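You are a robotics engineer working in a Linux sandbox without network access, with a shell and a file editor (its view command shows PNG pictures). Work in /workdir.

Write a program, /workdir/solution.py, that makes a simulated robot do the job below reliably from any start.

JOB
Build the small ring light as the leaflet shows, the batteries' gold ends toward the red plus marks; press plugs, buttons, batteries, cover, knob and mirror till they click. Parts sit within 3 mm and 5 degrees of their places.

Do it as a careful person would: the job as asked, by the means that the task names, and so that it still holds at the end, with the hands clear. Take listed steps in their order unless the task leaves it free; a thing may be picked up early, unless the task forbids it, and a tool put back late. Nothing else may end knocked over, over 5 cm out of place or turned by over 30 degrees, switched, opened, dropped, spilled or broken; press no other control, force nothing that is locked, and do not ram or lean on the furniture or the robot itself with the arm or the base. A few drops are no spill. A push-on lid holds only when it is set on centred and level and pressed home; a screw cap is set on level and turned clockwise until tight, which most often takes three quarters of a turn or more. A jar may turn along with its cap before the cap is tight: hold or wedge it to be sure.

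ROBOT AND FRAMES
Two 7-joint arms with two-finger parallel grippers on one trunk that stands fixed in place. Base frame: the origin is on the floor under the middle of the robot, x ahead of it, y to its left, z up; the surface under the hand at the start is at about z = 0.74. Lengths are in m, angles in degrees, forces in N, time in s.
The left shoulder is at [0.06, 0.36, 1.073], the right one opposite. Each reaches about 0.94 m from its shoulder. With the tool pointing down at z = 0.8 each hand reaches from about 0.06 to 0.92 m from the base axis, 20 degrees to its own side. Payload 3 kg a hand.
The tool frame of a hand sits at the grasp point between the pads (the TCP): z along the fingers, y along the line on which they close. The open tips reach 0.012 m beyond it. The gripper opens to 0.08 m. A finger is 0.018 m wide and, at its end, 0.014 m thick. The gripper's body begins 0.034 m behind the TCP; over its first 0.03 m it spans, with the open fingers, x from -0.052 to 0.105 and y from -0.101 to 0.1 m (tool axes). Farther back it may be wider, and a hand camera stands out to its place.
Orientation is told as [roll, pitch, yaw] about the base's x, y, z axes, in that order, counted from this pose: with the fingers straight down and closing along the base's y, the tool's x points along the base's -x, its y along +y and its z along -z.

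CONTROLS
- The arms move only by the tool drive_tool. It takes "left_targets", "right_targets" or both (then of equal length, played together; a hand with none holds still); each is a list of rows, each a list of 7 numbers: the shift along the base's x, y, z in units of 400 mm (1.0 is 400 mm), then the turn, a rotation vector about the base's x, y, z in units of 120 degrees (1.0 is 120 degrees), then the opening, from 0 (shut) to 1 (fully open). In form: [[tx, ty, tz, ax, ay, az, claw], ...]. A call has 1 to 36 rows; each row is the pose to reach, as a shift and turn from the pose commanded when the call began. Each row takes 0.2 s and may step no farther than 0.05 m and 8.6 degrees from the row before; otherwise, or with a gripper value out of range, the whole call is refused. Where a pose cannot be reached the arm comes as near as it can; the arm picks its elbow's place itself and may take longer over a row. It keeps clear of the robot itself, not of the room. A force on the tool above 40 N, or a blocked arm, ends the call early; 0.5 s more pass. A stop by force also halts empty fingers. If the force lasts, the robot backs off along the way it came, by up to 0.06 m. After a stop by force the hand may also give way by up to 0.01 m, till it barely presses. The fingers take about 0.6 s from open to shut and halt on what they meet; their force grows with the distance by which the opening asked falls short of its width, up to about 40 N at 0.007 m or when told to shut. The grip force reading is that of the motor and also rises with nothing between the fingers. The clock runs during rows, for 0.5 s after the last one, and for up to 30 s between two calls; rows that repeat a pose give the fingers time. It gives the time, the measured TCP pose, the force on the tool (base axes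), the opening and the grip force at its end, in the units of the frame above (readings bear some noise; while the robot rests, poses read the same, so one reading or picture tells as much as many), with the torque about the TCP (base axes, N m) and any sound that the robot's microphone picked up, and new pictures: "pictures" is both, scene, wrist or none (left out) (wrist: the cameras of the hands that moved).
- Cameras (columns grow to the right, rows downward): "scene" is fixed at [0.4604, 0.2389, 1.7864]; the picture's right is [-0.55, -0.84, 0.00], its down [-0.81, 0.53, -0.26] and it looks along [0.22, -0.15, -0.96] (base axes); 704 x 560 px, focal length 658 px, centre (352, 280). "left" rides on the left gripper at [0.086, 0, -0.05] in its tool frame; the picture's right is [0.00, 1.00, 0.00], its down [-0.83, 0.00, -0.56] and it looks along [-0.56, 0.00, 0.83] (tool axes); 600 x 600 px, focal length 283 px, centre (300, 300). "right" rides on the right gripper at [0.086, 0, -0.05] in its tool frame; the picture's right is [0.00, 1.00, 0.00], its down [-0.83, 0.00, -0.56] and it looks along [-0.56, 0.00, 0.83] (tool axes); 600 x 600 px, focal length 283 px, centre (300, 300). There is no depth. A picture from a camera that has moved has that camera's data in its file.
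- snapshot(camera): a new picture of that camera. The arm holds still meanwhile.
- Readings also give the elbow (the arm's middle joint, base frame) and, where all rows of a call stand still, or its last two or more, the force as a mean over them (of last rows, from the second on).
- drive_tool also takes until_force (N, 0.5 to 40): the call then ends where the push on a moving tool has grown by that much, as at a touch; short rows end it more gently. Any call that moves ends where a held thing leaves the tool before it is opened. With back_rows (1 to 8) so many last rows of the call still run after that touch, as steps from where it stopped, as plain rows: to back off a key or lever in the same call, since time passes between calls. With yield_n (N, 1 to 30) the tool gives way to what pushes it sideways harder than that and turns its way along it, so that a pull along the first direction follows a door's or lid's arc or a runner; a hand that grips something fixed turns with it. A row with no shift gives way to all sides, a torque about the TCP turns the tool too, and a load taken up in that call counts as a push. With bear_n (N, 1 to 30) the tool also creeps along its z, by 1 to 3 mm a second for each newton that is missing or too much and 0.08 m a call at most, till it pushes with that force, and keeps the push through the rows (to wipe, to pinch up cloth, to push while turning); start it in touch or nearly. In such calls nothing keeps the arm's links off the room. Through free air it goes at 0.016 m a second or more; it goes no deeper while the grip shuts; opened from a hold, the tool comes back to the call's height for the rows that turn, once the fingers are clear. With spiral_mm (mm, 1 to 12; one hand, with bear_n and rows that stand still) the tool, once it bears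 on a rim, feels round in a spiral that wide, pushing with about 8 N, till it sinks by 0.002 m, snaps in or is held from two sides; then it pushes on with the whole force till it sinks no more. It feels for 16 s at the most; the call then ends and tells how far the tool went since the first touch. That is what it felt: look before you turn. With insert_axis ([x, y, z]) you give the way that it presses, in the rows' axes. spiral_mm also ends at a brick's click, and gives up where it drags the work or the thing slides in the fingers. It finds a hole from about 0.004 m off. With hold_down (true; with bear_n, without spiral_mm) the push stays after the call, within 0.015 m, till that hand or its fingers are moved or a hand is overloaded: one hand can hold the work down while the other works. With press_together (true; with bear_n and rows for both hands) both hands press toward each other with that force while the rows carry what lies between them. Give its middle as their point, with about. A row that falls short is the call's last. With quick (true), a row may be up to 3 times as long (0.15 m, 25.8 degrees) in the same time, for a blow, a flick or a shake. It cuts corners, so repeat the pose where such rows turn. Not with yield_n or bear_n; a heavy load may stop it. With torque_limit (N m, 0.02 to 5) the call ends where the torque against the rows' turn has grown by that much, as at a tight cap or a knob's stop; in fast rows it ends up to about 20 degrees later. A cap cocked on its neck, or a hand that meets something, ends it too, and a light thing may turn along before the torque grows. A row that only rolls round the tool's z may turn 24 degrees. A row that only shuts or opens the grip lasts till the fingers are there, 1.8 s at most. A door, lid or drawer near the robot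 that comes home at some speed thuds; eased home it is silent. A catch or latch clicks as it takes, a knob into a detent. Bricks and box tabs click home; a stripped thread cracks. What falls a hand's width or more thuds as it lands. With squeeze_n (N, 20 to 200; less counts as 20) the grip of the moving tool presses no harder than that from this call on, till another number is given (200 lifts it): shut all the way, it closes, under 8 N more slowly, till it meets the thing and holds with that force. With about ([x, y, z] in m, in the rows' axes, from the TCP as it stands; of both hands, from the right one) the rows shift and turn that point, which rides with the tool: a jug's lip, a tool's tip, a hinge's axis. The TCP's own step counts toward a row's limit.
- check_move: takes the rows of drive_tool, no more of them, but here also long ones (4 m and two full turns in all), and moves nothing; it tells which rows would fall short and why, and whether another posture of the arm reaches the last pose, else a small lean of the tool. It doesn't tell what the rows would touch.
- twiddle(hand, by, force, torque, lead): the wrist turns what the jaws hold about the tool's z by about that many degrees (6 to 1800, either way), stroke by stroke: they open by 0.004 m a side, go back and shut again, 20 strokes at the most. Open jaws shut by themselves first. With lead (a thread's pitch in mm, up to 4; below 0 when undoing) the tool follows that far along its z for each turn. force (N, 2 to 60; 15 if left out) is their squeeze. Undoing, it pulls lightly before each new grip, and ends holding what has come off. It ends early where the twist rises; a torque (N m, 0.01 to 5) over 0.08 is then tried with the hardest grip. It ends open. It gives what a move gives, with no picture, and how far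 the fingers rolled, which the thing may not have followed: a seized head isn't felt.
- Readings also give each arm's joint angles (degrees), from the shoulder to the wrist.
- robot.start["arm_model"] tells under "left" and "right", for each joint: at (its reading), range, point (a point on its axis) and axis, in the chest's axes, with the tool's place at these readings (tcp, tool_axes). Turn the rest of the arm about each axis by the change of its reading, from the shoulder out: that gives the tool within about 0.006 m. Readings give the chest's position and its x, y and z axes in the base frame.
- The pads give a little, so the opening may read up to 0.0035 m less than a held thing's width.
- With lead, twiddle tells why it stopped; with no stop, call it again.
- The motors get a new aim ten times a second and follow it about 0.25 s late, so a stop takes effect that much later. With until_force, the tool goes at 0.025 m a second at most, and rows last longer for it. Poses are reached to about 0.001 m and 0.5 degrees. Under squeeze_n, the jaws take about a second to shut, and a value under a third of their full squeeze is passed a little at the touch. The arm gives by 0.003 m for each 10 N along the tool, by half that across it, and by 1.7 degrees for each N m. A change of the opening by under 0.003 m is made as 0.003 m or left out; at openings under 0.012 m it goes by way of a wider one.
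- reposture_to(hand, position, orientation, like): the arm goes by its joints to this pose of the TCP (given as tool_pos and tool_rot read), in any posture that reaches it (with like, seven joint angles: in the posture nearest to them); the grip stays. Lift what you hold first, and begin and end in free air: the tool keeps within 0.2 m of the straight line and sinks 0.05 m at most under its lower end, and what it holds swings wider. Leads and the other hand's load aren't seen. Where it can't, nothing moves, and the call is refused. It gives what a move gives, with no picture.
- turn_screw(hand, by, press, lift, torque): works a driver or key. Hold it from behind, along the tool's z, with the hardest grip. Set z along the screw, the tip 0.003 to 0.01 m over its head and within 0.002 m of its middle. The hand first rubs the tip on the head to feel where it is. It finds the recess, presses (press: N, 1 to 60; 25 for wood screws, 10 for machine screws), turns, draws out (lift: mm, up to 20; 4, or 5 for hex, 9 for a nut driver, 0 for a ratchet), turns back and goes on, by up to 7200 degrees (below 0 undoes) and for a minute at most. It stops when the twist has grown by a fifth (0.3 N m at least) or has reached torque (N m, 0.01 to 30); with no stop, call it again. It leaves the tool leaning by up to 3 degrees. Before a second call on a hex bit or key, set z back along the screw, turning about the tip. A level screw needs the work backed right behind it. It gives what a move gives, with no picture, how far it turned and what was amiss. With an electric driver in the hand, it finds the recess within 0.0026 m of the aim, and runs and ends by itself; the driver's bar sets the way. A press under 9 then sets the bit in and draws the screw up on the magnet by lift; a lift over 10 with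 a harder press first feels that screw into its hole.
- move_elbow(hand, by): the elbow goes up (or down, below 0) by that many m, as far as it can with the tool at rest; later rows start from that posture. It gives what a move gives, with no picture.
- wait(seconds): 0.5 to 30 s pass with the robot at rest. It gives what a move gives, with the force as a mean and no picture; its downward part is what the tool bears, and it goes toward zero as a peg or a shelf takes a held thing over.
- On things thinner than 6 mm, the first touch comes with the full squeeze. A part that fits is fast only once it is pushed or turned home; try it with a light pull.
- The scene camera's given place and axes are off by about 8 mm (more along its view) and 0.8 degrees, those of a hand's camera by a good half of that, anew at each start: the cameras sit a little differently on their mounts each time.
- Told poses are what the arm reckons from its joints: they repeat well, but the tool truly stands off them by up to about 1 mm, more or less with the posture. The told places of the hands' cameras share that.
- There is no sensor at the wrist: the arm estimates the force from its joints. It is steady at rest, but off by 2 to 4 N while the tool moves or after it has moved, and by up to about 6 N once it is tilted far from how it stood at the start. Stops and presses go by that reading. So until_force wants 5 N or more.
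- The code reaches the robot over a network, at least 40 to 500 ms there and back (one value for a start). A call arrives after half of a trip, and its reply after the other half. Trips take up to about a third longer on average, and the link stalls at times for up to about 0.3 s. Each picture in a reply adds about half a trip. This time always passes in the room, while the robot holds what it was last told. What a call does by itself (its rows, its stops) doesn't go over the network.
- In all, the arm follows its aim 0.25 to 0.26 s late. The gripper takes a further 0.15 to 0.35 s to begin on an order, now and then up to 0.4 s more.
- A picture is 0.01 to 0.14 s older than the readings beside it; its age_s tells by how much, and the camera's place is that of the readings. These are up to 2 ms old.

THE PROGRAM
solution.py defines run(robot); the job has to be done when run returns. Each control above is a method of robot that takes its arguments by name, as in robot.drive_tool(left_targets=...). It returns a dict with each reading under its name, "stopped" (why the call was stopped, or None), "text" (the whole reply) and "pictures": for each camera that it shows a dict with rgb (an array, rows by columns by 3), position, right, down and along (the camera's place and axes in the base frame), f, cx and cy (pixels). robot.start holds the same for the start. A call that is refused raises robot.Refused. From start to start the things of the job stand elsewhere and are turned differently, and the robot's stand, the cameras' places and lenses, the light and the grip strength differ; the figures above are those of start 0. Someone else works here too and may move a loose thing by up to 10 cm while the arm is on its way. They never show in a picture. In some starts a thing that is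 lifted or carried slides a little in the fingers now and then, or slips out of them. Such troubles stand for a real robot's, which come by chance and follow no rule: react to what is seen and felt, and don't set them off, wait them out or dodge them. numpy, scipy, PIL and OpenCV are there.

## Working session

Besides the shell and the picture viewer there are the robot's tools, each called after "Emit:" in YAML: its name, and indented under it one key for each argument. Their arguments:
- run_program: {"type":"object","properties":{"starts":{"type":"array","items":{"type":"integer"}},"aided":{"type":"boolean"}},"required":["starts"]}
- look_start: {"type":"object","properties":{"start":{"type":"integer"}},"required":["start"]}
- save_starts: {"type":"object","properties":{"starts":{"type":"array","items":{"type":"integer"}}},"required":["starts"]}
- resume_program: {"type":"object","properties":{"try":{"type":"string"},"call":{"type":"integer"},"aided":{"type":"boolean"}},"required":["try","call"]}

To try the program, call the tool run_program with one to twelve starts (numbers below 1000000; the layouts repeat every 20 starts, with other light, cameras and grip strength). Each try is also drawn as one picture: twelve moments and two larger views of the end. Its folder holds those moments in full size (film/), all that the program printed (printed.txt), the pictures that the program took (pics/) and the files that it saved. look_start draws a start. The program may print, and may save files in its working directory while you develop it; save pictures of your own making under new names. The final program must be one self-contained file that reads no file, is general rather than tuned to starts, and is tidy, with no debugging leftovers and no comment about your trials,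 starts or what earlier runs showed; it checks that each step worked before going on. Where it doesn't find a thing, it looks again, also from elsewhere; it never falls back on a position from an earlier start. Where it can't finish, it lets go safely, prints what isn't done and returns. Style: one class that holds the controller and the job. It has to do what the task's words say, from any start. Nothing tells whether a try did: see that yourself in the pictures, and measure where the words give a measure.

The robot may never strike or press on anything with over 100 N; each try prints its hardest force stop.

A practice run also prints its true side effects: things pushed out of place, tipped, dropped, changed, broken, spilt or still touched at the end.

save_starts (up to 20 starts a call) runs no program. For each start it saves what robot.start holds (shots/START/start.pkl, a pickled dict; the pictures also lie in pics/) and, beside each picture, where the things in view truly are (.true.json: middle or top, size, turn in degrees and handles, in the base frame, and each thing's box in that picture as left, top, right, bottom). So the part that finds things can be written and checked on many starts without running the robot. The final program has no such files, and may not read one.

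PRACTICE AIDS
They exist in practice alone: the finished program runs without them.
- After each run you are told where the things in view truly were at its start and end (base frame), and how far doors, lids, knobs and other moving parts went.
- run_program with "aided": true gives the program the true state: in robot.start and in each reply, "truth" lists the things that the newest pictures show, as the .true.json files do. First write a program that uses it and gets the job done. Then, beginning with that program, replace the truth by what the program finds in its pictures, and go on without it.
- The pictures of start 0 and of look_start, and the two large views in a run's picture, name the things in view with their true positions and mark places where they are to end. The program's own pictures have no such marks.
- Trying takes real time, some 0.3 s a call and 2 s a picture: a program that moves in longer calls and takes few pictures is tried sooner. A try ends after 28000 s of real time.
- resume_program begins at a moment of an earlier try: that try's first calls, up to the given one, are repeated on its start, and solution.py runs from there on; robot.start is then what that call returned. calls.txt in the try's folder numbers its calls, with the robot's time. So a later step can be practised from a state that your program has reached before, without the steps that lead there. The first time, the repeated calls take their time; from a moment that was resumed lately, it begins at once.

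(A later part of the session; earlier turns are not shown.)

```bash
cd /workdir; ls; cat build.sh; wc -l src/*; cat src/p1_shapes.py src/p2_see.py
```

```text
__pycache__
build.sh
dev
lg.sh
old
pics
runs
shots
sm.py
solution.py
src
start0
tmp
#!/bin/bash
cd /workdir
if [ "$1" = final ]; then cat src/p*.py > solution.py; else cat src/p*.py dev/tail.py > solution.py; fi
python3 -m py_compile solution.py && wc -l solution.py
  129 src/p1_shapes.py
  331 src/p2_see.py
  139 src/p3_find.py
  258 src/p4_move.py
  289 src/p5_job.py
 1146 total
"""Builds the small ring light from the parts on the two trays.

Lengths are in mm and angles in degrees. Poses are 4 x 4 matrices in the base frame. Things are
described as lists of convex pieces, each with a colour; they are found by matching these models
against the pictures of the hand cameras.
"""
from types import SimpleNamespace as Record

import cv2
import numpy as np
from scipy.optimize import linear_sum_assignment
from scipy.spatial.transform import Rotation


def pose(x=0.0, y=0.0, z=0.0, yaw=0.0, pitch=0.0, roll=0.0):
    matrix = np.eye(4)
    matrix[:3, :3] = Rotation.from_euler("ZYX", [yaw, pitch, roll], degrees=True).as_matrix()
    matrix[:3, 3] = x, y, z
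    return matrix


def moved(frame, points):
    return np.asarray(points, float) @ frame[:3, :3].T + frame[:3, 3]


def nudged(frame, step, axes=np.eye(3)):
    """The frame, shifted and turned in place by six numbers that count along the given axes."""
    result = frame.copy()
    result[:3, 3] += axes @ step[:3]
    result[:3, :3] = Rotation.from_rotvec(axes @ step[3:], degrees=True).as_matrix() @ frame[:3, :3]
    return result


def heading(frame):
    return np.degrees(np.arctan2(-frame[0, 1], frame[1, 1]))


def slant(frame):
    return np.degrees(np.arccos(np.clip(frame[2, 2], -1, 1)))


def wrapped(angle, period=360.0):
    return (angle + period / 2) % period - period / 2


def polar(radius, angle):
    return np.stack([radius * np.cos(np.radians(angle)), radius * np.sin(np.radians(angle))], -1)


def prism(corners, low, high):
    return np.array([(x, y, z) for z in (low, high) for x, y in corners], float)


def box(x0, x1, y0, y1, low, high):
    return prism([(x0, y0), (x1, y0), (x1, y1), (x0, y1)], low, high)


def disc(radius, low, high, at=(0, 0), sides=36):
    return prism(polar(radius, np.arange(sides) * 360 / sides) + at, low, high)


def arc(inner, outer, half_angle, low, high):
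    cuts = np.linspace(-half_angle, half_angle, int(half_angle / 2.5) + 1)
    return [prism(np.r_[polar(inner, pair), polar(outer, pair[::-1])], low, high) for pair in zip(cuts, cuts[1:])]


def coloured(colour, pieces):
    return [(colour, piece) for piece in pieces]


def housing_shape():
    """Origin on the table under the ring's middle; the handle points along -x."""
    sides, posts = (1, -1), (0, 120, 240)
    plate = [box(-175.6, -82.2, -36.5, 36.5, 1.3, 5), box(-100, -78, -30, 30, 1.3, 4.5)]
    marks = [box(x - a, x + a, -8 - b, -8 + b, 5, 5.7) for x in (-103, -121)
             for a, b in ((4.4, 1.1), (1.1, 4.4))]
    ring = arc(50, 82, 180, 1.3, 5) + arc(50, 51.8, 180, 1.3, 11.4) + arc(80.2, 82, 180, 1.3, 11.4)
    spokes = [moved(pose(yaw=a), box(0, 50.5, -4.7, 4.7, 1.3, 7.2)) for a in posts]
    hub = [disc(14, 1.3, 10.8), disc(3.5, 1.3, 19.3, sides=12)]
    walls = [wall * (1, side, 1) for side in sides for wall in (
        box(-133, -91, 26.5, 29.3, 1.3, 25.2), box(-133, -130, 12.5, 29.3, 1.3, 25.2),
        box(-94, -91, 12.5, 29.3, 1.3, 25.2))]
    pins = [np.r_[disc(4, 15, 24.9, polar(66, a), 16), disc(2.7, 15, 26.6, polar(66, a), 16)]
            for a in posts]
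    return (coloured("black", plate) + coloured("red", marks) + coloured("black", ring + spokes + hub)
            + [("steel", disc(7.9, 9.3, 9.4, (-156, 0))), (None, disc(3.3, 9.4, 17.5, (-156, 0), 12))]
            + coloured("black", walls) + coloured("gold", pins))


def part_shapes():
    """Origins lie under the middle of each part; curved parts bulge along +x."""
    bow = lambda inner, outer, low, high: [piece - (66, 0, 0) for piece in arc(inner, outer, 55.5, low, high)]
    lamps = [moved(pose(-66, yaw=side * angle), box(r - 2.05, r + 2.05, -2.15, 2.15, 3.8, 3.9))
             for r in (60, 72) for side in (1, -1) for angle in range(11, 44, 8)]
    rod = lambda y0, y1: disc(7.1, y0, y1, (0, 7.2))[:, [0, 2, 1]]
    slab = lambda inset, low, high: np.concatenate(
        [disc(2.8, low, high, (i * (20.9 - inset), j * (29.3 - inset)), 12)
         for i in (1, -1) for j in (1, -1)])
    return {
        "board": coloured("green", bow(53.2, 78.4, 0, 3)) + coloured("yellow", lamps)
        + [("black", box(-6, 6, -8, 8, 3, 10))],
        "plug": [("red", disc(8.2, 1.5, 8.7)), ("hole", disc(4.3, 8.6, 8.7))],
        "diffuser": coloured("shade", bow(53.5, 54.8, 0, 12.2) + bow(77.2, 78.5, 0, 12.2))
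        + coloured("white", map(np.vstack, zip(bow(53.5, 78.5, 11.2, 12.2), bow(55.1, 77.3, 12.2, 13.2)))),
        "button": [("tan", np.r_[disc(10.85, 0, 8.3), disc(9.85, 8.3, 9.7)])],
        "battery": [("gold", rod(-24.2, -9.3)), ("blue", rod(-9.3, 24.5))],
        "mirror": [("tan", np.r_[disc(24.7, 0.2, 9.5, sides=60), disc(24.3, 9.5, 10, sides=60)]),
                   ("glass", disc(22.7, 9.5, 9.6, sides=60))],
        "knob": [("pink", np.r_[disc(10.6, 0, 12), disc(9.9, 12, 13.2)])],
        "cover": [("grey", np.r_[slab(0.1, 0, 8), slab(0.7, 8, 9)])],
    }


def pad_shape(gap):
    """The two dark finger pads, in the hand's frame."""
    g = gap / 2
    pad = np.r_[box(-9.56, 9.56, g, g + 8.97, -9.69, 4.67), box(-6.54, 6.54, g, g + 8.97, -12, -9.69)]
    return [(colour, piece * (1, side, 1)) for side in (1, -1)
            for colour, piece in (("pad", pad), (None, box(-9, 9, g - 2.5, g + 0.5, -10, 6)))]


def hand_shape(gap):
    """What the hand may hide in its own camera's picture, in the hand's frame."""
    g = gap / 2
    finger = (box(-10, 10, g - 0.5, g + 15, -12, 9.5),
              np.r_[box(-10, 10, g + 5, g + 16, 8, 9), box(-11.5, 11.5, g + 12, g + 26, 25, 30)],
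              box(-12, 12, g + 5, g + 28, 26, 42))
    return coloured(None, [piece * (1, side, 1) for side in (1, -1) for piece in finger]
                    + [box(-24, 24, -100, 100, 34, 60)])


def round_the_ring(first, height):
    return [pose(yaw=first + turn) @ pose(66, 0, height) for turn in (0, 120, 240)]


def facts(colours, low, high, period, grip, gap, release, seats=(), turn=360, snug=0, stand=0):
    """What is known about a kind of thing.

    colours, low, high: the colours of its outline, and the heights of its near and far edges
    period: the turn after which it looks the same, 0 if it is round
    grip: the hand's frame while it holds the thing; gap: the opening that is read then
    release: the opening that lets it go in its seat
    seats: its places on the housing; turn: the step between the ways it may be put there
    snug: the depth over which it has to be pressed till it clicks
    stand: the height of its rest on the tray
    """
    return Record(**locals())


PARTS = {  # in the order of the leaflet
    "board": facts(["green"], 0, 3, 360, pose(z=16.5), 15, 22, round_the_ring(60, 4.8), stand=8),
    "plug": facts(["red"], 1.6, 8.6, 0, pose(z=15.5), 15.8, 22.5, round_the_ring(0, 7.2), 180, 8.5),
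    "diffuser": facts(["white"], 0, 12.6, 360, pose(-0.9, 0, 18.5, 90), 24.8, 33, round_the_ring(60, 7.1)),
    "button": facts(["tan"], 0, 9, 0, pose(z=15.3), 21.1, 29, round_the_ring(0, 20.9), 30, 1.5),
    "battery": facts(["gold", "blue"], 4.4, 10, 360, pose(z=17, yaw=90), 13.2, 18.5,
                     [pose(-103, 0, 9.6), pose(-121, 0, 9.6)], snug=6, stand=3.7),
    "mirror": facts(["tan"], 0, 9.5, 0, pose(z=15.2), 49.1, 57, [pose(0, 0, 11.3)], 30, 2),
    "knob": facts(["pink"], 0, 12.5, 0, pose(z=17), 20.2, 28, [pose(-156, 0, 10)], 180, 1.5),
    "cover": facts(["grey"], 0, 8.5, 180, pose(z=14.8), 63.3, 73, [pose(-112, 0, 19)], 180, 2.5),
}
THINGS = dict(PARTS, housing=facts(["black"], 1, 9, 360, pose(66, 0, 14.8, 90), 34.3, 44))
SHAPES = dict(part_shapes(), housing=housing_shape())

# For each colour, the mix of red, green and blue that drops when one steps off it.
CONTRAST = {"black": (-1, -1, -1), "pad": (-1, -1, -1), "hole": (-1, -1, -1), "steel": (1, 1, 1),
            "white": (1, 1, 1), "green": (-1, 1, 0), "yellow": (1, 0, 0), "red": (1, -1, 0),
            "pink": (1, -1, 0), "tan": (1, -1, 0), "glass": (-1, 1, 0), "gold": (1, 0, -1),
            "blue": (-1, 0, 1), "grey": (0, 0, 0), "shade": (0, 0, 0)}

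# For each colour, the least and the most of log(red/green), log(blue/green) and log(brightness),
# all against the table top.
TINTS = {"black": ((-2, -2, -6), (2, 2, -1.3)), "green": ((-3, -3, -3), (-0.45, -0.15, 1)),
         "red": ((0.7, -3, -3), (4, 0.05, 1)), "pink": ((0.3, 0.08, -2), (0.95, 0.4, 1)),
         "tan": ((0.1, -0.6, -1.5), (0.5, -0.1, 0.3)), "gold": ((0, -4, -2), (0.6, -0.55, 1)),
         "blue": ((-3, 0.3, -2.5), (0.1, 3, 1)), "grey": ((-0.1, -0.05, -1.3), (0.05, 0.12, 0)),
         "white": ((-0.11, -0.08, -0.9), (0.04, 0.1, 1)), "tray": ((-0.3, -0.1, -1.2), (-0.15, 0.05, 0.3)),
         "rim": ((-1, -0.5, -3), (-0.13, 0.05, 0.3)),
         "table": ((-0.05, -0.08, -1.1), (0.07, 0.06, 0.4))}

# The camera on a hand. A hand's frame is level when its fingers point down; they close along y.
LENS = np.eye(4)
LENS[:3] = [[0, 0.8274, 0.5616, -86], [1, 0, 0, 0], [0, 0.5616, -0.8274, 50]]
GAMMA = 2.2
BODY = np.array([(x, y, 34) for x in np.linspace(-105, 52, 12) for y in np.linspace(-101, 101, 15)])

SIDES = {"left": 1, "right": -1}
SHOULDERS = {hand: np.array([60, 360 * side, 1073]) for hand, side in SIDES.items()}
PARKED = {hand: pose(410, 340 * side, 1020) for hand, side in SIDES.items()}
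PARKED_JOINTS = [3, -30, 0, 153, 0, 57, 3]
TABLE, TRAY_FLOOR, TRAY_RIM, LEAFLET_SLOPE = 740, 3.6, 14, 3
HOUSING_TOP = 29  # a part that is this high above the table touches nothing on the housing
MARGIN = 9  # how much wider than a part the fingers open to take it
PATIENCE = 16  # how many steps may pass without a seat being filled
CARRY = 62  # the height above the table at which a hand travels
REACH = 785  # how far from its shoulder a level hand works

# Charts of the table are arrays with one entry for each point of this grid.
CELL = 2
GRID = np.stack(np.mgrid[200:1200:CELL, -800:800:CELL], -1).astype(float)


def likeness(tint, colour):
    least, most = np.array(TINTS[colour], np.float32)
    excess = np.maximum(np.maximum(least - tint[..., :3], tint[..., :3] - most), 0) / (0.04, 0.04, 0.2)
    return np.exp(-(excess ** 2).sum(-1)).astype(np.float32)


def cells(points):
    index = np.round((points[..., :2] - GRID[0, 0]) / CELL).astype(int)
    return tuple(np.clip(index[..., i], 0, GRID.shape[i] - 1) for i in (0, 1))


def stamp(chart, points, value):
    """Fills the convex hull of some points on a chart of the table."""
    cv2.fillConvexPoly(chart, cv2.convexHull(np.transpose(cells(points)[::-1]).astype(np.int32)), value)


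def depth_in(mask):
    """How far each point of a chart lies inside a mask."""
    return cv2.distanceTransform(mask.astype(np.uint8), cv2.DIST_L2, 5) * CELL


def wide_part(mask, width):
    """What is left of a mask without the bits that are narrower along y than a width."""
    return cv2.morphologyEx(mask.astype(np.uint8), cv2.MORPH_OPEN, np.ones((1, width // CELL | 1))) > 0


def corners_of(shape):
    return np.concatenate([piece for _, piece in shape])


def finger_points(gap):
    """Points on the underside of the fingers, in the hand's frame."""
    return np.array([(x, side * (gap / 2 + y), -12) for side in (1, -1) for x in (-9, -3, 3, 9)
                     for y in (0, 3, 6, 9, 11.5, 14)])


def bearing(hand, point):
    x, y = point[:2] - SHOULDERS[hand][:2]
    return np.degrees(np.arctan2(y, x))


def coordinates(hand, frame):
    """A hand's frame as six numbers, the yaw counted within the range of the wrist."""
    yaw, pitch, roll = Rotation.from_matrix(frame[:3, :3]).as_euler("ZYX", degrees=True)
    middle = bearing(hand, frame[:3, 3]) - 45 * SIDES[hand]
    return np.r_[frame[:3, 3], middle + wrapped(yaw - middle), pitch, roll]


def path(hand, start, goal):
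    """Frames that lead along a straight line, in steps that the arm takes as rows."""
    first, last = coordinates(hand, start), coordinates(hand, goal)
    steps = int(max(np.linalg.norm((last - first)[:3]) / 45, abs(last - first)[3:].sum() / 7.5)) + 1
    return [pose(*numbers) for numbers in np.linspace(first, last, steps + 1)[1:]]


def at_height(frame, height):
    return pose(z=height - frame[2, 3]) @ frame


class RingLightBuilder:
    """Drives the robot and does the job. A step that goes amiss raises RuntimeError and is tried anew."""

    def __init__(self, robot):
        self.robot, self.reply = robot, robot.start
        self.aim = {hand: self.measured(hand) for hand in SIDES}
        self.opening = {hand: 80 for hand in SIDES}
        self.mount = {"left": LENS, "right": LENS, "above": pose(roll=180)}
        self.white = {}
        self.table = TABLE
        self.ground = np.full(GRID.shape[:2], -1, np.float32)  # the height of free, flat ground, else -1
        self.fixed = np.zeros(GRID.shape[:2], np.float32)  # the height of tray rims and of the leaflet
        self.housing = None
        self.first_heading = None  # that of the housing, once the table has been surveyed
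        self.seats = [Record(kind=kind, pose=seat, filled=False) for kind in PARTS for seat in PARTS[kind].seats]
        self.loose = []
        self.held = None
        self.last_seen = {}
        self.failed_grasps = []

    # ---------------------------------------------------------------- matching shapes to pictures

    def make_view(self, hand, reply):
        picture = reply["pictures"][hand]
        u, _, v = np.linalg.svd(np.transpose([picture["right"], picture["down"], picture["along"]]))
        tool = np.eye(4)
        tool[:3, :3] = u @ v @ LENS[:3, :3].T
        tool[:3, 3] = np.multiply(reply[hand + "_tool_pos"], 1000)
        rgb = np.asarray(picture["rgb"], np.float32)
        return Record(hand=hand, tool=tool, gap=reply[hand + "_finger_gap"] * 1000, f=picture["f"],
                      centre=np.array([picture["cx"], picture["cy"]]) - 0.5,
                      rgb=cv2.GaussianBlur(rgb, (0, 0), 0.6),
                      light=cv2.GaussianBlur((rgb / 255) ** GAMMA, (0, 0), 0.6))

    def project(self, view, points):
        """Pixels and depths of points."""
        camera = view.tool @ self.mount[view.hand]
        local = (points - camera[:3, 3]) @ camera[:3, :3]
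        depth = local[..., 2]
        return local[..., :2] / np.maximum(depth, 1)[..., None] * view.f + view.centre, depth

    def outline(self, view, shape, frame, hiders):
        """Points on the visible colour borders of a shape, with their pixels, normals and colours."""
        corners = corners_of(shape)
        pixels, depth = self.project(view, moved(frame, corners))
        size = np.array(view.rgb.shape[1::-1])
        low, high = np.clip(pixels.min(0) - 8, 0, size), np.clip(pixels.max(0) + 8, 0, size)
        labels = np.zeros(((high - low) * 3 + 4).astype(int)[::-1], np.uint8)
        colours = sorted({colour for colour, _ in shape if colour})
        borders = [np.zeros((0, 3), int)]

        def paint(pieces, uv, distance, own):
            """Paints the pieces from low to high, and from far to near."""
            ends = np.cumsum([len(piece) for _, piece in pieces])
            layers = [(round(piece[:, 2].max()), -distance[end - len(piece):end].mean(), end - len(piece), end, colour)
                      for (colour, piece), end in zip(pieces, ends)]
            for _, _, first, end, colour in sorted(layers):
                span = slice(first, end)
                if distance[span].min() > 5:
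                    hull = cv2.convexHull(uv[span].astype(np.float32), returnPoints=False)[:, 0] + span.start
                    label = colours.index(colour) + 1 if own and colour else 255
                    cv2.fillConvexPoly(labels, np.round((uv[hull] - low) * 48).astype(np.int32), label, 8, 4)
                    if label < 255:
                        borders.append(np.c_[hull, np.roll(hull, -1), np.full(len(hull), label)])

        paint(shape, pixels, depth, True)
        for pieces, place in hiders:
            paint(pieces, *self.project(view, moved(place, corners_of(pieces))), False)
        a, b, label = np.concatenate(borders).T
        length = np.linalg.norm(pixels[b] - pixels[a], axis=1)
        ends = np.r_[0, np.cumsum(length)]
        along = np.arange(1, ends[-1], 2.0)
        i = np.searchsorted(ends, along) - 1
        a, b, label, share = a[i], b[i], label[i], (along - ends[i]) / length[i]
        tangent = (pixels[b] - pixels[a]) / length[i, None]
        spot, normal = pixels[a] + (pixels[b] - pixels[a]) * share[:, None], tangent[:, ::-1] * (1, -1)

        def beside(offset):
            cell = np.round((spot + normal * offset - low) * 3).astype(int)
            cell = np.clip(cell, 0, np.array(labels.shape[::-1]) - 1)
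            return labels[cell[:, 1], cell[:, 0]]

        outside = beside(0.6)
        keep = (((spot > 6) & (spot < size - 7)).all(1) & (beside(-0.6) == label) & (beside(-1.8) == label)
                & (outside != label) & (outside != 255) & (beside(2.5) == outside) & (beside(4) != 255))
        share = (share * depth[a] / (share * depth[a] + (1 - share) * depth[b]))[:, None]
        points = corners[a] * (1 - share) + corners[b] * share
        colours = np.array(colours)[label - 1]
        keep &= (colours != "black") | (points[:, 2] > 2.5)  # lower edges blend into their own shadow
        return points[keep], spot[keep], normal[keep], colours[keep]

    def match(self, view, shape, frame, hiders, reach):
        """Looks across the shape's outline for the picture's edges, up to reach pixels away."""
        points, spot, normal, colours = self.outline(view, shape, frame, hiders)
        if len(points) == 0:
            return Record(view=view, points=points, pixels=spot, normal=normal, expected=0)
        steps = np.arange(-reach - 2, reach + 2.01, 0.25)
        grid = (spot[:, None] + normal[:, None] * steps[:, None]).astype(np.float32)
        mix = np.array([CONTRAST[colour] for colour in colours], np.float32)
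        mix /= np.maximum(np.linalg.norm(mix, axis=1, keepdims=True), 1)

        def drop(image):
            profile = cv2.remap(image, grid[..., 0], grid[..., 1], cv2.INTER_CUBIC, borderMode=cv2.BORDER_REPLICATE)
            return profile[:, :-6] - profile[:, 6:]

        change, sharp = drop(view.rgb) * self.white[view.hand][1] / self.white[view.hand], drop(view.light)
        strength = np.where(mix.any(1)[:, None], np.einsum("nsc,nc->ns", change, mix), np.linalg.norm(change, axis=2))
        steps, rows = steps[3:-3], np.arange(len(points))
        best = np.argmax(strength * np.exp(-0.22 * (steps / reach) ** 2) * (abs(steps) <= reach), 1)
        strong = strength[rows, best] > 4
        sharp = np.einsum("nsc,nc->ns", sharp, sharp[rows, best])  # along the step in colour that is really there
        for _ in range(6):
            best = np.clip(best + np.argmax([sharp[rows, best + k] for k in (-1, 0, 1)], 0) - 1, 1, len(steps) - 2)
        before, peak, after = (sharp[rows, best + k] for k in (-1, 0, 1))
        found = strong & (peak >= before) & (peak >= after)
        offset = steps[best] + 0.125 * (before - after) / np.minimum(before - 2 * peak + after, -1e-9)
        return Record(view=view, points=points[found], pixels=(spot + normal * offset[:, None])[found],
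                      normal=normal[found], expected=len(points))

    def misfit(self, match, frame):
        return ((self.project(match.view, moved(frame, match.points))[0] - match.pixels) * match.normal).sum(1)

    @staticmethod
    def solve(errors, guess, spread, scale):
        """Robust least squares for numbers that are expected to lie within their spread of zero."""
        for _ in range(3):
            error = errors(guess)
            slope = np.stack([(errors(guess + step) - error) * 100 for step in np.eye(len(guess)) / 100], 1)
            weighted = slope.T / (1 + (error / scale) ** 2) / (12 * scale ** 2)
            guess = guess - np.linalg.solve(weighted @ slope + np.diag(spread ** -2),
                                            weighted @ error + guess * spread ** -2)
        return guess

    def shape_of(self, kind):
        """The model of a thing; that of the housing comes with the parts that are in it."""
        shape = list(SHAPES[kind])
        for seat in self.seats:
            if kind == "housing" and seat.filled:
                exact = seat.kind in ("button", "mirror", "knob")
                shape += [(colour if exact else None, moved(seat.pose, piece)) for colour, piece in SHAPES[seat.kind]]
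        return shape

    def fit(self, views, kind, frame, spread, reaches, hiders=(), axes=np.eye(3), step=np.zeros(6)):
        """Refines a thing's pose; support is the share of its outline that the pictures confirm."""
        shape = self.shape_of(kind)
        spread = np.maximum(np.multiply(spread, (1, 1, 1, 1, 1, THINGS[kind].period > 0)), 1e-3)
        for reach in reaches:
            matches = [self.match(view, shape, nudged(frame, step, axes),
                                  [*hiders, (hand_shape(view.gap), view.tool)], reach) for view in views]
            errors = lambda x: np.concatenate([self.misfit(m, nudged(frame, x, axes)) for m in matches])
            step = self.solve(errors, step, spread, reach / 3)
        support = np.sum(abs(errors(step)) < 0.9) / max(sum(m.expected for m in matches), 30)
        return Record(kind=kind, pose=nudged(frame, step, axes), step=step, support=support)

    def refit(self, views, kind, frame, wide, narrow, starts=(np.zeros(6),), **options):
        """Fits a thing that may have shifted; where it clearly has not, its known pose keeps its weight."""
        best = self.fit(views, kind, frame, narrow, (5, 3, 2, 1.5), **options)
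        for start in starts:
            if best.support > 0.82:
                break
            rough = self.fit(views, kind, frame, wide, (9, 5, 3, 2), step=np.array(start, float), **options).step
            spread = np.where(abs(rough) > 2.5 * np.maximum(narrow, (0, 0, 0.6, 1, 1, 0.6)), wide, narrow)
            trial = self.fit(views, kind, frame, spread, (3, 2, 1.5), step=rough * (spread > 0.5), **options)
            if trial.support > best.support + 0.04:
                best = trial
        return best

    def rough_mount(self, hand, views):
        """Shifts a camera on its hand till the dark finger pads fit, which are the same in all its pictures."""
        view, self.mount[hand] = views[0], LENS
        brightness = cv2.GaussianBlur(np.max([view.rgb[..., 1] for view in views], 0), (0, 0), 1)
        points, _, normal, _ = self.outline(view, pad_shape(view.gap), view.tool, [])
        shifts = np.mgrid[-10:11, -10:11, -28:29].reshape(3, -1).T @ LENS[:3, :3].T
        pixels = self.project(view, moved(view.tool, points[::3] - shifts[:, None]))[0]
        outer, inner = (cv2.remap(brightness, (pixels + side * normal[::3]).astype(np.float32), None, cv2.INTER_LINEAR,
                                  borderMode=cv2.BORDER_REPLICATE) for side in (2, -2))
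        contrast = np.clip(np.log((outer + 9) / (inner + 9)), 0, 1).sum(1)
        self.mount[hand] = pose(*shifts[np.argmax(contrast)]) @ LENS

    def adjust_mount(self, hand, views, housing):
        """Finds just how a camera sits on its hand from pictures of the housing and the finger pads."""
        spread = np.array([8, 8, 8, 1, 1, 1, 20, 20, 2, 1e-3, 1e-3, 5])
        numbers = np.r_[(self.mount[hand] - LENS)[:3, 3], np.zeros(9)]

        def placed(x):
            self.mount[hand] = nudged(LENS, x[:6])
            return nudged(housing, x[6:])

        def errors(x):
            frame = placed(x)
            return np.concatenate([self.misfit(m, frame) for m in matches]
                                  + [self.misfit(m, m.view.tool) for m in pads])

        for reach in (14, 9, 9, 6, 4, 3, 2, 1.5):
            frame = placed(numbers)
            matches = [self.match(v, SHAPES["housing"], frame, [(hand_shape(v.gap), v.tool)], reach) for v in views]
            pads = [self.match(v, pad_shape(v.gap), v.tool, [], min(reach, 4)) for v in views]
            numbers = self.solve(errors, numbers, spread, reach / 3)
        frame = placed(numbers)
        return frame, min(np.sum(abs(self.misfit(m, frame)) < 0.9) / max(m.expected, 20) for m in matches)
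```

```bash
cd /workdir; cat src/p3_find.py src/p4_move.py
```

```text
    # ---------------------------------------------------------------- searching pictures

    def take_white(self, view):
        """Takes the colour of the table top, the brightest of the wide plain surfaces, as white."""
        rgb = view.rgb[::4, ::4].reshape(-1, 3) + 1
        red, blue = np.log(rgb[:, [0, 2]] / rgb[:, [1]]).T
        plain = rgb[(abs(red - 0.08) < 0.12) & (abs(blue + 0.1) < 0.1)]
        self.white[view.hand] = np.median(plain[plain[:, 1] >= np.median(plain[:, 1])], 0)

    def tints(self, view):
        """Returns a function that reads the tint and the roughness of the picture at points in the room."""
        level = np.log((view.rgb + 4) / (self.white[view.hand] + 4)).astype(np.float32)
        rough = np.hypot(*np.gradient(cv2.GaussianBlur(level[..., 1], (0, 0), 0.8)))
        image = np.dstack([level[..., 0] - level[..., 1], level[..., 2] - level[..., 1], level.max(2), rough])
        for _, piece in hand_shape(view.gap):
            hull = cv2.convexHull(self.project(view, moved(view.tool, piece))[0].astype(np.int32))
            cv2.fillConvexPoly(image, hull, (9, 9, 9, 9))

        def read(spots, height):
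            points = np.dstack([spots, np.broadcast_to(height, spots.shape[:2])])
            return cv2.remap(image, self.project(view, points)[0].astype(np.float32), None, cv2.INTER_LINEAR,
                             borderValue=(9, 9, 9, 9))
        return read

    def rim_of(self, kind):
        """Some points on the outline of a thing seen from above, with their directions and colours."""
        view = Record(hand="above", tool=pose(z=1e4), f=2e4, centre=np.array([400, 400]), rgb=np.empty((800, 800)))
        points, _, normal, colours = self.outline(view, SHAPES[kind], np.eye(4), [])
        on_rim = np.isin(colours, THINGS[kind].colours)
        points, normal, colours = points[on_rim], normal[on_rim] * (1, -1), colours[on_rim]
        lever = np.c_[normal, (points[:, 0] * normal[:, 1] - points[:, 1] * normal[:, 0]) * (THINGS[kind].period > 0)]
        weight = np.cumsum(np.sum(lever @ np.linalg.pinv(lever.T @ lever) * lever, 1))  # ends and corners tell most
        chosen = np.searchsorted(weight, (np.arange(64) + 0.5) / 64 * weight[-1])
        return points[chosen], np.degrees(np.arctan2(normal[chosen, 1], normal[chosen, 0])), colours[chosen]

    def guesses(self, view, kind, around, radius):
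        """Yields the poses within a square round a point at which a thing's outline shows, best first."""
        thing, (points, directions, colours), read = THINGS[kind], self.rim_of(kind), self.tints(view)
        half, margin = int(radius / CELL), int(np.linalg.norm(points[:, :2], axis=1).max() / CELL) + 2
        span = slice(-half - margin, half + margin + 1)
        spots = around[:2] + CELL * np.stack(np.mgrid[span, span], -1)
        camera = (view.tool @ self.mount[view.hand])[:3, 3]
        away = spots - camera[:2]
        aside = np.clip(np.hypot(np.linalg.norm(away, axis=2), camera[2] - around[2]) / 150, 1.5, 4)[..., None]
        evidence = {}
        for sector in range(16):
            normal = polar(1, sector * 22.5)
            height = around[2] + np.where(away @ normal > 0, thing.high, thing.low)
            inner, outer = read(spots - aside * normal, height), read(spots + aside * normal, height)
            contrast = np.clip(np.linalg.norm((inner - outer)[..., :3] * (2, 2, 1), axis=2) / 0.2 - 0.2, 0, 1)
            for colour in thing.colours:
                edges = likeness(inner, colour) * contrast * (outer[..., 3] < 1)
                evidence[colour, sector] = cv2.dilate(edges.astype(np.float32), np.ones((3, 3))) * 0.8 + edges * 0.2
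        size = 2 * half + 1
        best, best_yaw = np.zeros((2, size, size), np.float32)
        for yaw in range(0, max(thing.period, 1), 5):
            shifts = np.round(moved(pose(yaw=yaw), points)[:, :2] / CELL).astype(int) + margin
            sectors = np.round((directions + yaw) / 22.5).astype(int) % 16
            score = np.zeros_like(best)
            for (i, j), sector, colour in zip(shifts, sectors, colours):
                score += evidence[colour, sector][i:i + size, j:j + size]
            best_yaw[score > best] = yaw
            best = np.maximum(best, score)
        for _ in range(8):
            i, j = np.unravel_index(np.argmax(best), best.shape)
            if best[i, j] < 0.45 * len(points):
                return
            yield pose(*spots[i + margin, j + margin], around[2], best_yaw[i, j]), best[i, j] / len(points)
            cv2.circle(best, (int(j), int(i)), 7, 0, -1)

    def find(self, view, kind, around, radius, known=()):
        """The things of a kind that a picture shows round a point, apart from known ones; best first."""
        found = []
        for guess, score in self.guesses(view, kind, around, radius):
            if any(self.covers(view, other, guess[:3, 3]) for other in [*known, *found]):
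                continue
            thing = self.fit([view], kind, guess, (4, 4, 3 if kind == "housing" else 0.7, 0, 0, 4), (4, 2.5, 1.5))
            sight = (view.tool @ self.mount[view.hand] - guess)[:3, 3]
            thing.merit, thing.sight = score + thing.support, sight / sight[2]
            if thing.merit > 1.3 and (score > 0.72 or kind == "housing"):
                found.append(thing)
        return sorted(found, key=lambda thing: -thing.merit)

    def covers(self, view, thing, point):
        """Whether a point falls on a thing in a picture."""
        pixel = tuple(self.project(view, point + (0, 0, 3))[0])
        hulls = [cv2.convexHull(self.project(view, moved(thing.pose, piece))[0].astype(np.float32))
                 for _, piece in SHAPES[thing.kind]]
        return any(cv2.pointPolygonTest(hull, pixel, True) > -4 for hull in hulls)

    def note_parts(self, view, kinds, around, radius):
        """Adds the loose parts that a picture shows round a point to those that are known."""
        for kind in kinds:
            missing = len(self.open_seats(kind)) - sum(part.kind == kind for part in self.loose)
            seated = [Record(kind=seat.kind, pose=self.housing @ seat.pose) for seat in self.seats if seat.filled]
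            if missing > 0:
                middle = np.r_[around[:2], self.table + TRAY_FLOOR + PARTS[kind].stand]
                found = self.find(view, kind, middle, radius, self.loose + seated)
                self.loose += [part for part in found if self.fixed[cells(part.pose[:3, 3])] <= TRAY_RIM][:missing]

    def find_trays(self, views):
        """The trays' outlines as rectangles, each from the first of the pictures that shows all of it."""
        trays = []
        for view in views:
            green = depth_in(likeness(self.tints(view)(GRID, self.table + TRAY_RIM), "rim") > 0.5) > 3
            count, labels = cv2.connectedComponents(green.astype(np.uint8))
            for label in np.nonzero(np.bincount(labels.ravel(), green.ravel(), count) > 5000)[0]:
                middle, size, turn = cv2.minAreaRect(GRID[labels == label].astype(np.float32))
                new = all(np.linalg.norm(np.subtract(middle, other[0])) > 150 for other in trays)
                if new and 250 < min(size) and max(size) < 300 and np.linalg.norm(middle - self.housing[:2, 3]) < 500:
                    trays.append((middle, np.add(size, 4), turn))
        return trays

    def chart_table(self, views):
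        """Charts the free table top, the trays, and the leaflet that leans behind them."""
        def rectangle(tray, extra):
            return cv2.boxPoints((tray[0], tray[1] + 2 * extra, tray[2]))

        trays = self.find_trays(views)
        plain, green = np.zeros((2, *GRID.shape[:2]), np.uint8)
        for view in views:
            tint = self.tints(view)(GRID, self.table)
            plain |= depth_in((likeness(tint, "table") > 0.5) & (tint[..., 3] < 0.05)) > 2
            green |= likeness(tint, "tray") > 0.5
        for tray in trays:
            stamp(plain, rectangle(tray, 30), 1)
        stamp(plain, moved(self.housing, np.r_[disc(104, 0, 0), box(-197, 0, -60, 60, 0, 0)]), 1)
        _, labels = cv2.connectedComponents((depth_in(plain) > 10).astype(np.uint8))
        top = depth_in(labels != labels[cells(self.housing[:3, 3])]) <= 10
        beyond = GRID[..., 0] > moved(self.housing, (-46, 0, 0))[0]
        behind = wide_part(~wide_part(~np.maximum.accumulate(beyond & ~top), 30), 80)
        self.fixed = np.cumsum(behind, 0, np.float32) * CELL * LEAFLET_SLOPE
        self.ground = np.where(wide_part(top, 300) & ~behind, 0, -1).astype(np.float32)
        for tray in trays:
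            stamp(self.fixed, rectangle(tray, 0), TRAY_RIM)
            stamp(self.fixed, rectangle(tray, -4), TRAY_FLOOR)
            stamp(self.ground, rectangle(tray, 0), -1)
        self.ground[(self.fixed == np.float32(TRAY_FLOOR)) & (green > 0)] = TRAY_FLOOR

    # ---------------------------------------------------------------- moving

    def measured(self, hand):
        return pose(*np.multiply(self.reply[hand + "_tool_pos"], 1000), *self.reply[hand + "_tool_rot"][::-1])

    def gap(self, hand):
        return self.reply[hand + "_finger_gap"] * 1000

    def force(self, hand):
        return np.array(self.reply[hand + "_ft_force"])

    def move(self, hand, goal, opening=None, rest=0, **options):
        """Moves a hand along a straight line and keeps it there for some more rows."""
        if opening is not None:
            self.opening[hand] = min(opening, 80)
        frames = path(hand, self.aim[hand], goal) + [goal] * rest
        while frames:
            start, leg, frames = self.aim[hand], frames[:22], frames[22:]
            rows = [[*(frame - start)[:3, 3] / 400,
                     *Rotation.from_matrix(frame[:3, :3] @ start[:3, :3].T).as_rotvec(degrees=True) / 120,
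                     self.opening[hand] / 80] for frame in leg]
            self.reply = self.robot.drive_tool(**{hand + "_targets": np.array(rows).tolist()}, **options)
            if self.reply["stopped"] or "out of reach" in self.reply["text"]:
                self.aim[hand] = self.measured(hand)
                raise RuntimeError(f"the {hand} hand did not arrive: {self.reply['stopped'] or 'out of reach'}")
            self.aim[hand] = leg[-1]

    def settle(self, hand, goal):
        """Takes out what is left between a hand and its goal."""
        self.aim[hand] = self.measured(hand)
        self.move(hand, goal, rest=1)

    def rise(self, hand):
        if self.aim[hand][2, 3] < self.table + CARRY - 5:
            self.move(hand, at_height(self.aim[hand], self.table + CARRY))

    def park(self, hand):
        """Draws a hand back, with the elbow straight above the arm and so clear of any wall."""
        if np.linalg.norm(self.aim[hand] - PARKED[hand]) < 3:
            return
        self.rise(hand)
        self.move(hand, at_height(pose(-30) @ self.aim[hand], max(self.aim[hand][2, 3], self.table + 170)))
        try:
            self.reply = self.robot.reposture_to(hand=hand, position=(PARKED[hand][:3, 3] / 1000).tolist(),
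                                                 orientation=[0, 0, 0], like=PARKED_JOINTS)
            self.aim[hand] = self.measured(hand)
        except self.robot.Refused:
            self.sweep(hand, PARKED[hand], 80)

    def swivel(self, hand):
        """How far an elbow stands out to the side of its arm."""
        elbow = np.multiply(self.reply[hand + "_elbow"], 1000) - SHOULDERS[hand]
        return abs(elbow[:2] @ polar(1, bearing(hand, self.aim[hand][:3, 3]) + 90))

    def sweep(self, hand, goal, opening):
        """Moves through the air, drawing back on the way where the leaflet is near."""
        if min(self.headroom(frame) for frame in path(hand, self.aim[hand], goal)) < 5:
            for via in (self.aim[hand], goal):
                self.move(hand, pose(-70) @ via)
        self.move(hand, goal, opening, rest=1)

    def travel(self, hand, goal, opening=None):
        """Brings a hand to a place above the things, with the other one out of the way."""
        if self.headroom(goal) < 5:
            raise RuntimeError("the leaflet is in the way")
        for other in SIDES:
            if other != hand:
                self.park(other)
        if self.swivel(hand) > 65 and not self.held:
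            self.park(hand)
        self.rise(hand)
        self.sweep(hand, goal, opening)

    def look(self, hand):
        self.move(hand, self.aim[hand], pictures="wrist")
        return self.make_view(hand, self.reply)

    def look_at(self, hand, point, height, turn=0):
        """Takes a picture of a point on the table, with the hand at a given height and turned aside."""
        yaw, shoulder = bearing(hand, point) + turn, SHOULDERS[hand][:2]
        arm = point[:2] - polar(0.6 * height - 56, yaw) - shoulder
        spot = shoulder + arm * min(1, (REACH - 15) / np.linalg.norm(arm))
        self.travel(hand, pose(*spot, self.table + height, yaw), None if self.held else 80)
        return self.look(hand)

    def lower(self, hand, goal, start, snug=0, most=5):
        """Feels its way down from a height above the goal; only the last, snug part may take force.

        Returns whether it clicked, and how far above the goal the hand stopped.
        """
        self.move(hand, pose(z=start + 2) @ goal, rest=1)
        self.settle(hand, pose(z=start) @ goal)
        idle, clicked = self.force(hand), False
        while True:
            push, off = self.force(hand) - idle, (self.measured(hand) - goal)[:3, 3]
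            if clicked or off[2] < -2.5 or push[2] > (most if off[2] < snug + 1.5 else 6):
                break
            clicked = "snap" in str(self.reply.get("heard"))
            aside = 0.08 * push[:2] if push[2] > 3 else -0.5 * off[:2]
            down = 3 if push[2] < 2 and off[2] > snug + 5 else 1.5
            self.move(hand, pose(*aside, -down) @ self.aim[hand], rest=1)
        clicked = clicked or "snap" in str(self.reply.get("heard"))
        self.move(hand, at_height(self.aim[hand], self.measured(hand)[2, 3]))
        return clicked, off[2]

    # ---------------------------------------------------------------- planning

    def open_seats(self, kind=None):
        return [seat for seat in self.seats if not seat.filled and kind in (None, seat.kind)]

    def headroom(self, frame):
        """How far the gripper's body stays above the leaflet and the trays."""
        points = moved(frame, BODY)
        return np.min(points[:, 2] - self.table - self.fixed[cells(points)])

    def heights(self, leaving_out=None):
        """A chart of how high things stand on the table, without the thing at a given pose."""
        things = [thing for thing in [*self.loose, Record(kind="housing", pose=self.housing)]
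                  if thing.pose is not leaving_out]
        pieces = [moved(thing.pose, piece) for thing in things for _, piece in self.shape_of(thing.kind)]
        chart = np.zeros_like(self.fixed)
        for piece in sorted(pieces, key=lambda piece: piece[:, 2].max()):
            stamp(chart, piece, piece[:, 2].max() - self.table)
        return np.maximum(chart, self.fixed)

    def finger_room(self, kind, frame):
        """A chart of the distance to whatever is in the way of fingertips that take a thing at a pose."""
        return depth_in(self.heights(frame) < (frame @ THINGS[kind].grip)[2, 3] - 12.5 - self.table)

    def effort(self, hand, frame, gap=0, room=None):
        """How awkward a frame is for a hand; infinite where it can't be there."""
        arm = moved(frame, (0, 0, 207)) - SHOULDERS[hand]
        along = arm @ frame[:3, 2]
        span = np.hypot(along, np.sqrt(arm @ arm - along ** 2) - 88)
        turn = wrapped(heading(frame) - bearing(hand, frame[:3, 3]) + 45 * SIDES[hand])
        if span > (706 if room is None else 710) or abs(turn) > 155 or self.headroom(frame) < 8:
            return np.inf
        cost = abs(turn - 45 * SIDES[hand]) / 90 + max(span - 690, 0) / 10 + max(-SIDES[hand] * frame[1, 3], 0) / 100
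        if room is not None:
            clear = room[cells(moved(frame, finger_points(gap)))]
            cost += max(5 - clear.min(), 0) + 3 * np.sum(clear == 0)
            cost += 25 * sum(np.linalg.norm((frame - other)[:3, 3]) < 8 and abs(frame[:3, 1] @ other[:3, 1]) > 0.95
                             for other in self.failed_grasps)
        return cost

    def way_to_take(self, hand, part, grip, room):
        """The least effort for taking a part with a grip, and the part's pose that goes with it."""
        known = THINGS[part.kind]
        poses = [part.pose @ pose(yaw=turn) for turn in range(0, 360, known.period or 15)]
        return min(((self.effort(hand, lying @ grip, known.gap + 2, room), lying) for lying in poses),
                   key=lambda way: way[0])

    def way_to_seat(self, hand, seat, grip, housing=None):
        """The least effort for filling a seat with a grip, and the part's pose on the housing."""
        housing = self.housing if housing is None else housing
        poses = [seat.pose @ pose(yaw=turn) for turn in range(0, 360, PARTS[seat.kind].turn)]
        return min(((self.effort(hand, housing @ seated @ grip), seated) for seated in poses), key=lambda way: way[0])

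    @staticmethod
    def grips(kind, makeshift=False):
        """Ways to hold a part. Makeshift ones reach farther, but serve only to bring it nearer."""
        grip = PARTS[kind].grip
        grips = [grip, grip @ pose(yaw=180)] if PARTS[kind].period == 360 else [grip]
        if not makeshift:
            return grips
        if kind == "diffuser":
            return [pose(-66) @ pose(yaw=turn) @ pose(66) @ grip for grip in grips for turn in (22, -22, 45, -45)]
        lift = 0.09 if kind == "board" else -0.04  # a leaning finger has to stay above a board's lamps
        return [grip @ pose(z=lift * lean, pitch=-lean) for grip in grips for lean in (7, 14)]

    def direct_effort(self, part, seat, room):
        return min(self.way_to_take(hand, part, grip, room)[0] + self.way_to_seat(hand, seat, grip)[0]
                   for hand in SIDES for grip in self.grips(part.kind))

    def plan(self, kind):
        """Chooses the next part and its seat, and the hand and the grip to take it with."""
        seats, parts = self.open_seats(kind), [part for part in self.loose if part.kind == kind]
        rooms = [self.finger_room(kind, part.pose) for part in parts]
        costs = np.minimum([[self.direct_effort(part, seat, room) for seat in seats]
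                            for part, room in zip(parts, rooms)], 1000)
        i, j = min(zip(*linear_sum_assignment(costs)), key=lambda pair: costs[pair])
        part, seat, plans = parts[i], seats[j], []
        for makeshift in (False, True):
            for hand in SIDES:
                for grip in self.grips(kind, makeshift):
                    cost, lying = self.way_to_take(hand, part, grip, rooms[i])
                    onward = 40 if makeshift else min(self.way_to_seat(hand, seat, grip)[0], 30)
                    plans.append(Record(cost=cost + onward, part=part, seat=seat, hand=hand, grip=grip,
                                        lying=lying, makeshift=makeshift))
        best = min(plans, key=lambda plan: plan.cost)
        if best.cost == np.inf:
            raise RuntimeError(f"no hand reaches the {kind}")
        return best

    def free_spot(self, held):
        """A pose on free ground for the held part, from which a hand can take it on to its seat."""
        kind = held.seat.kind
        room = depth_in((self.ground >= 0) & (self.heights() < self.ground + 1))
        spots, outline = GRID[::5, ::5][room[::5, ::5] > 12], corners_of(SHAPES[kind])
        outline = np.r_[outline, (outline + np.roll(outline, 1, 0)) / 2, [(0, 0, 0)]]
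        stretch = np.max([np.linalg.norm(spots - SHOULDERS[hand][:2], axis=1) for hand in SIDES
                          if hand == held.hand or min(self.way_to_seat(hand, held.seat, grip)[0]
                                                      for grip in self.grips(kind)) < np.inf], 0)
        choices = []
        for yaw in range(0, PARTS[kind].period or 180, 30):
            clear = room[cells(spots[:, None] + moved(pose(yaw=yaw), outline)[:, :2])].min(1)
            penalty = np.maximum(stretch - 700, 0) / 20 + np.maximum(26 - clear, 0) / 3 + stretch / 1000
            choices += [(penalty[i], *spots[i], yaw) for i in np.argsort(np.where(clear > 6, penalty, np.inf))[:8]
                        if clear[i] > 6]
        best, least = None, np.inf
        for penalty, x, y, yaw in choices:
            part = Record(kind=kind, pose=pose(x, y, self.table + self.ground[cells(np.array([x, y]))], yaw))
            cost, lying = self.way_to_take(held.hand, part, held.grip, room)
            cost += penalty
            if cost < least:
                cost += min(self.direct_effort(part, held.seat, room), 500)
            if cost < least:
                best, least = lying, cost
        if best is None:
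            raise RuntimeError(f"there is no free spot for the {kind}")
        return best

    def better_place(self):
        """The pose of the housing that brings its open seats best within reach, with little sliding."""
        shifts = np.mgrid[-200:41:10, -150:151:10].reshape(2, -1).T
        turns = np.unique([0] + [turn for turn in (-24, -12, 12, 24)
                                 if abs(wrapped(heading(self.housing) + turn - self.first_heading)) < 26])
        slides = np.array([(*shift, turn) for turn in turns for shift in shifts])

        def spots(points, share=1):
            x, y = (np.asarray(points) @ self.housing[:3, :3].T)[:, :2].T
            angle = np.degrees(np.arctan2(y, x)) + share * slides[:, 2:]
            return polar(np.hypot(x, y), angle) + self.housing[:2, 3] + share * slides[:, None, :2]

        moving = slides.any(1)
        cost = 60 * moving + np.linalg.norm(slides * (1, 1, 2), axis=1)
        handle = np.array([(x, y, 0) for x in (-176, -145, -115) for y in (-37, 37)])
        for ground, radius, wanted in ((self.heights(self.housing) < 1, 100, 8), (self.ground == 0, 82, 4)):
            room, outline = depth_in(ground), np.r_[disc(radius, 0, 0)[:36], handle]
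            wanted = np.minimum(room[cells(moved(self.housing, outline))] - 2, wanted)
            for share in (0.25, 0.5, 0.75, 1):
                cost[(room[cells(spots(outline, share))] < wanted).any(1)] = np.inf
        for seat in self.open_seats():
            near, direct = np.zeros((2, len(slides)), bool)
            for shoulder in SHOULDERS.values():
                within = np.linalg.norm(spots([seat.pose[:3, 3]])[:, 0] - shoulder[:2], axis=1) < REACH - 10 * moving
                near |= within
                direct |= within & all(np.linalg.norm(part.pose[:2, 3] - shoulder[:2]) < REACH + 50
                                       for part in self.loose if part.kind == seat.kind)
            cost += 50 * ~direct + 1000 * ~near
        seats = self.open_seats(self.open_seats()[0].kind)
        for x, y, turn in slides[np.argsort(cost)[:min(np.isfinite(cost).sum(), 500)]]:
            housing = pose(x, y) @ self.housing @ pose(yaw=turn)
            if all(any(self.way_to_seat(hand, seat, grip, housing)[0] < np.inf
                       for hand in SIDES for grip in self.grips(seat.kind)) for seat in seats):
                return housing
        return self.housing
```

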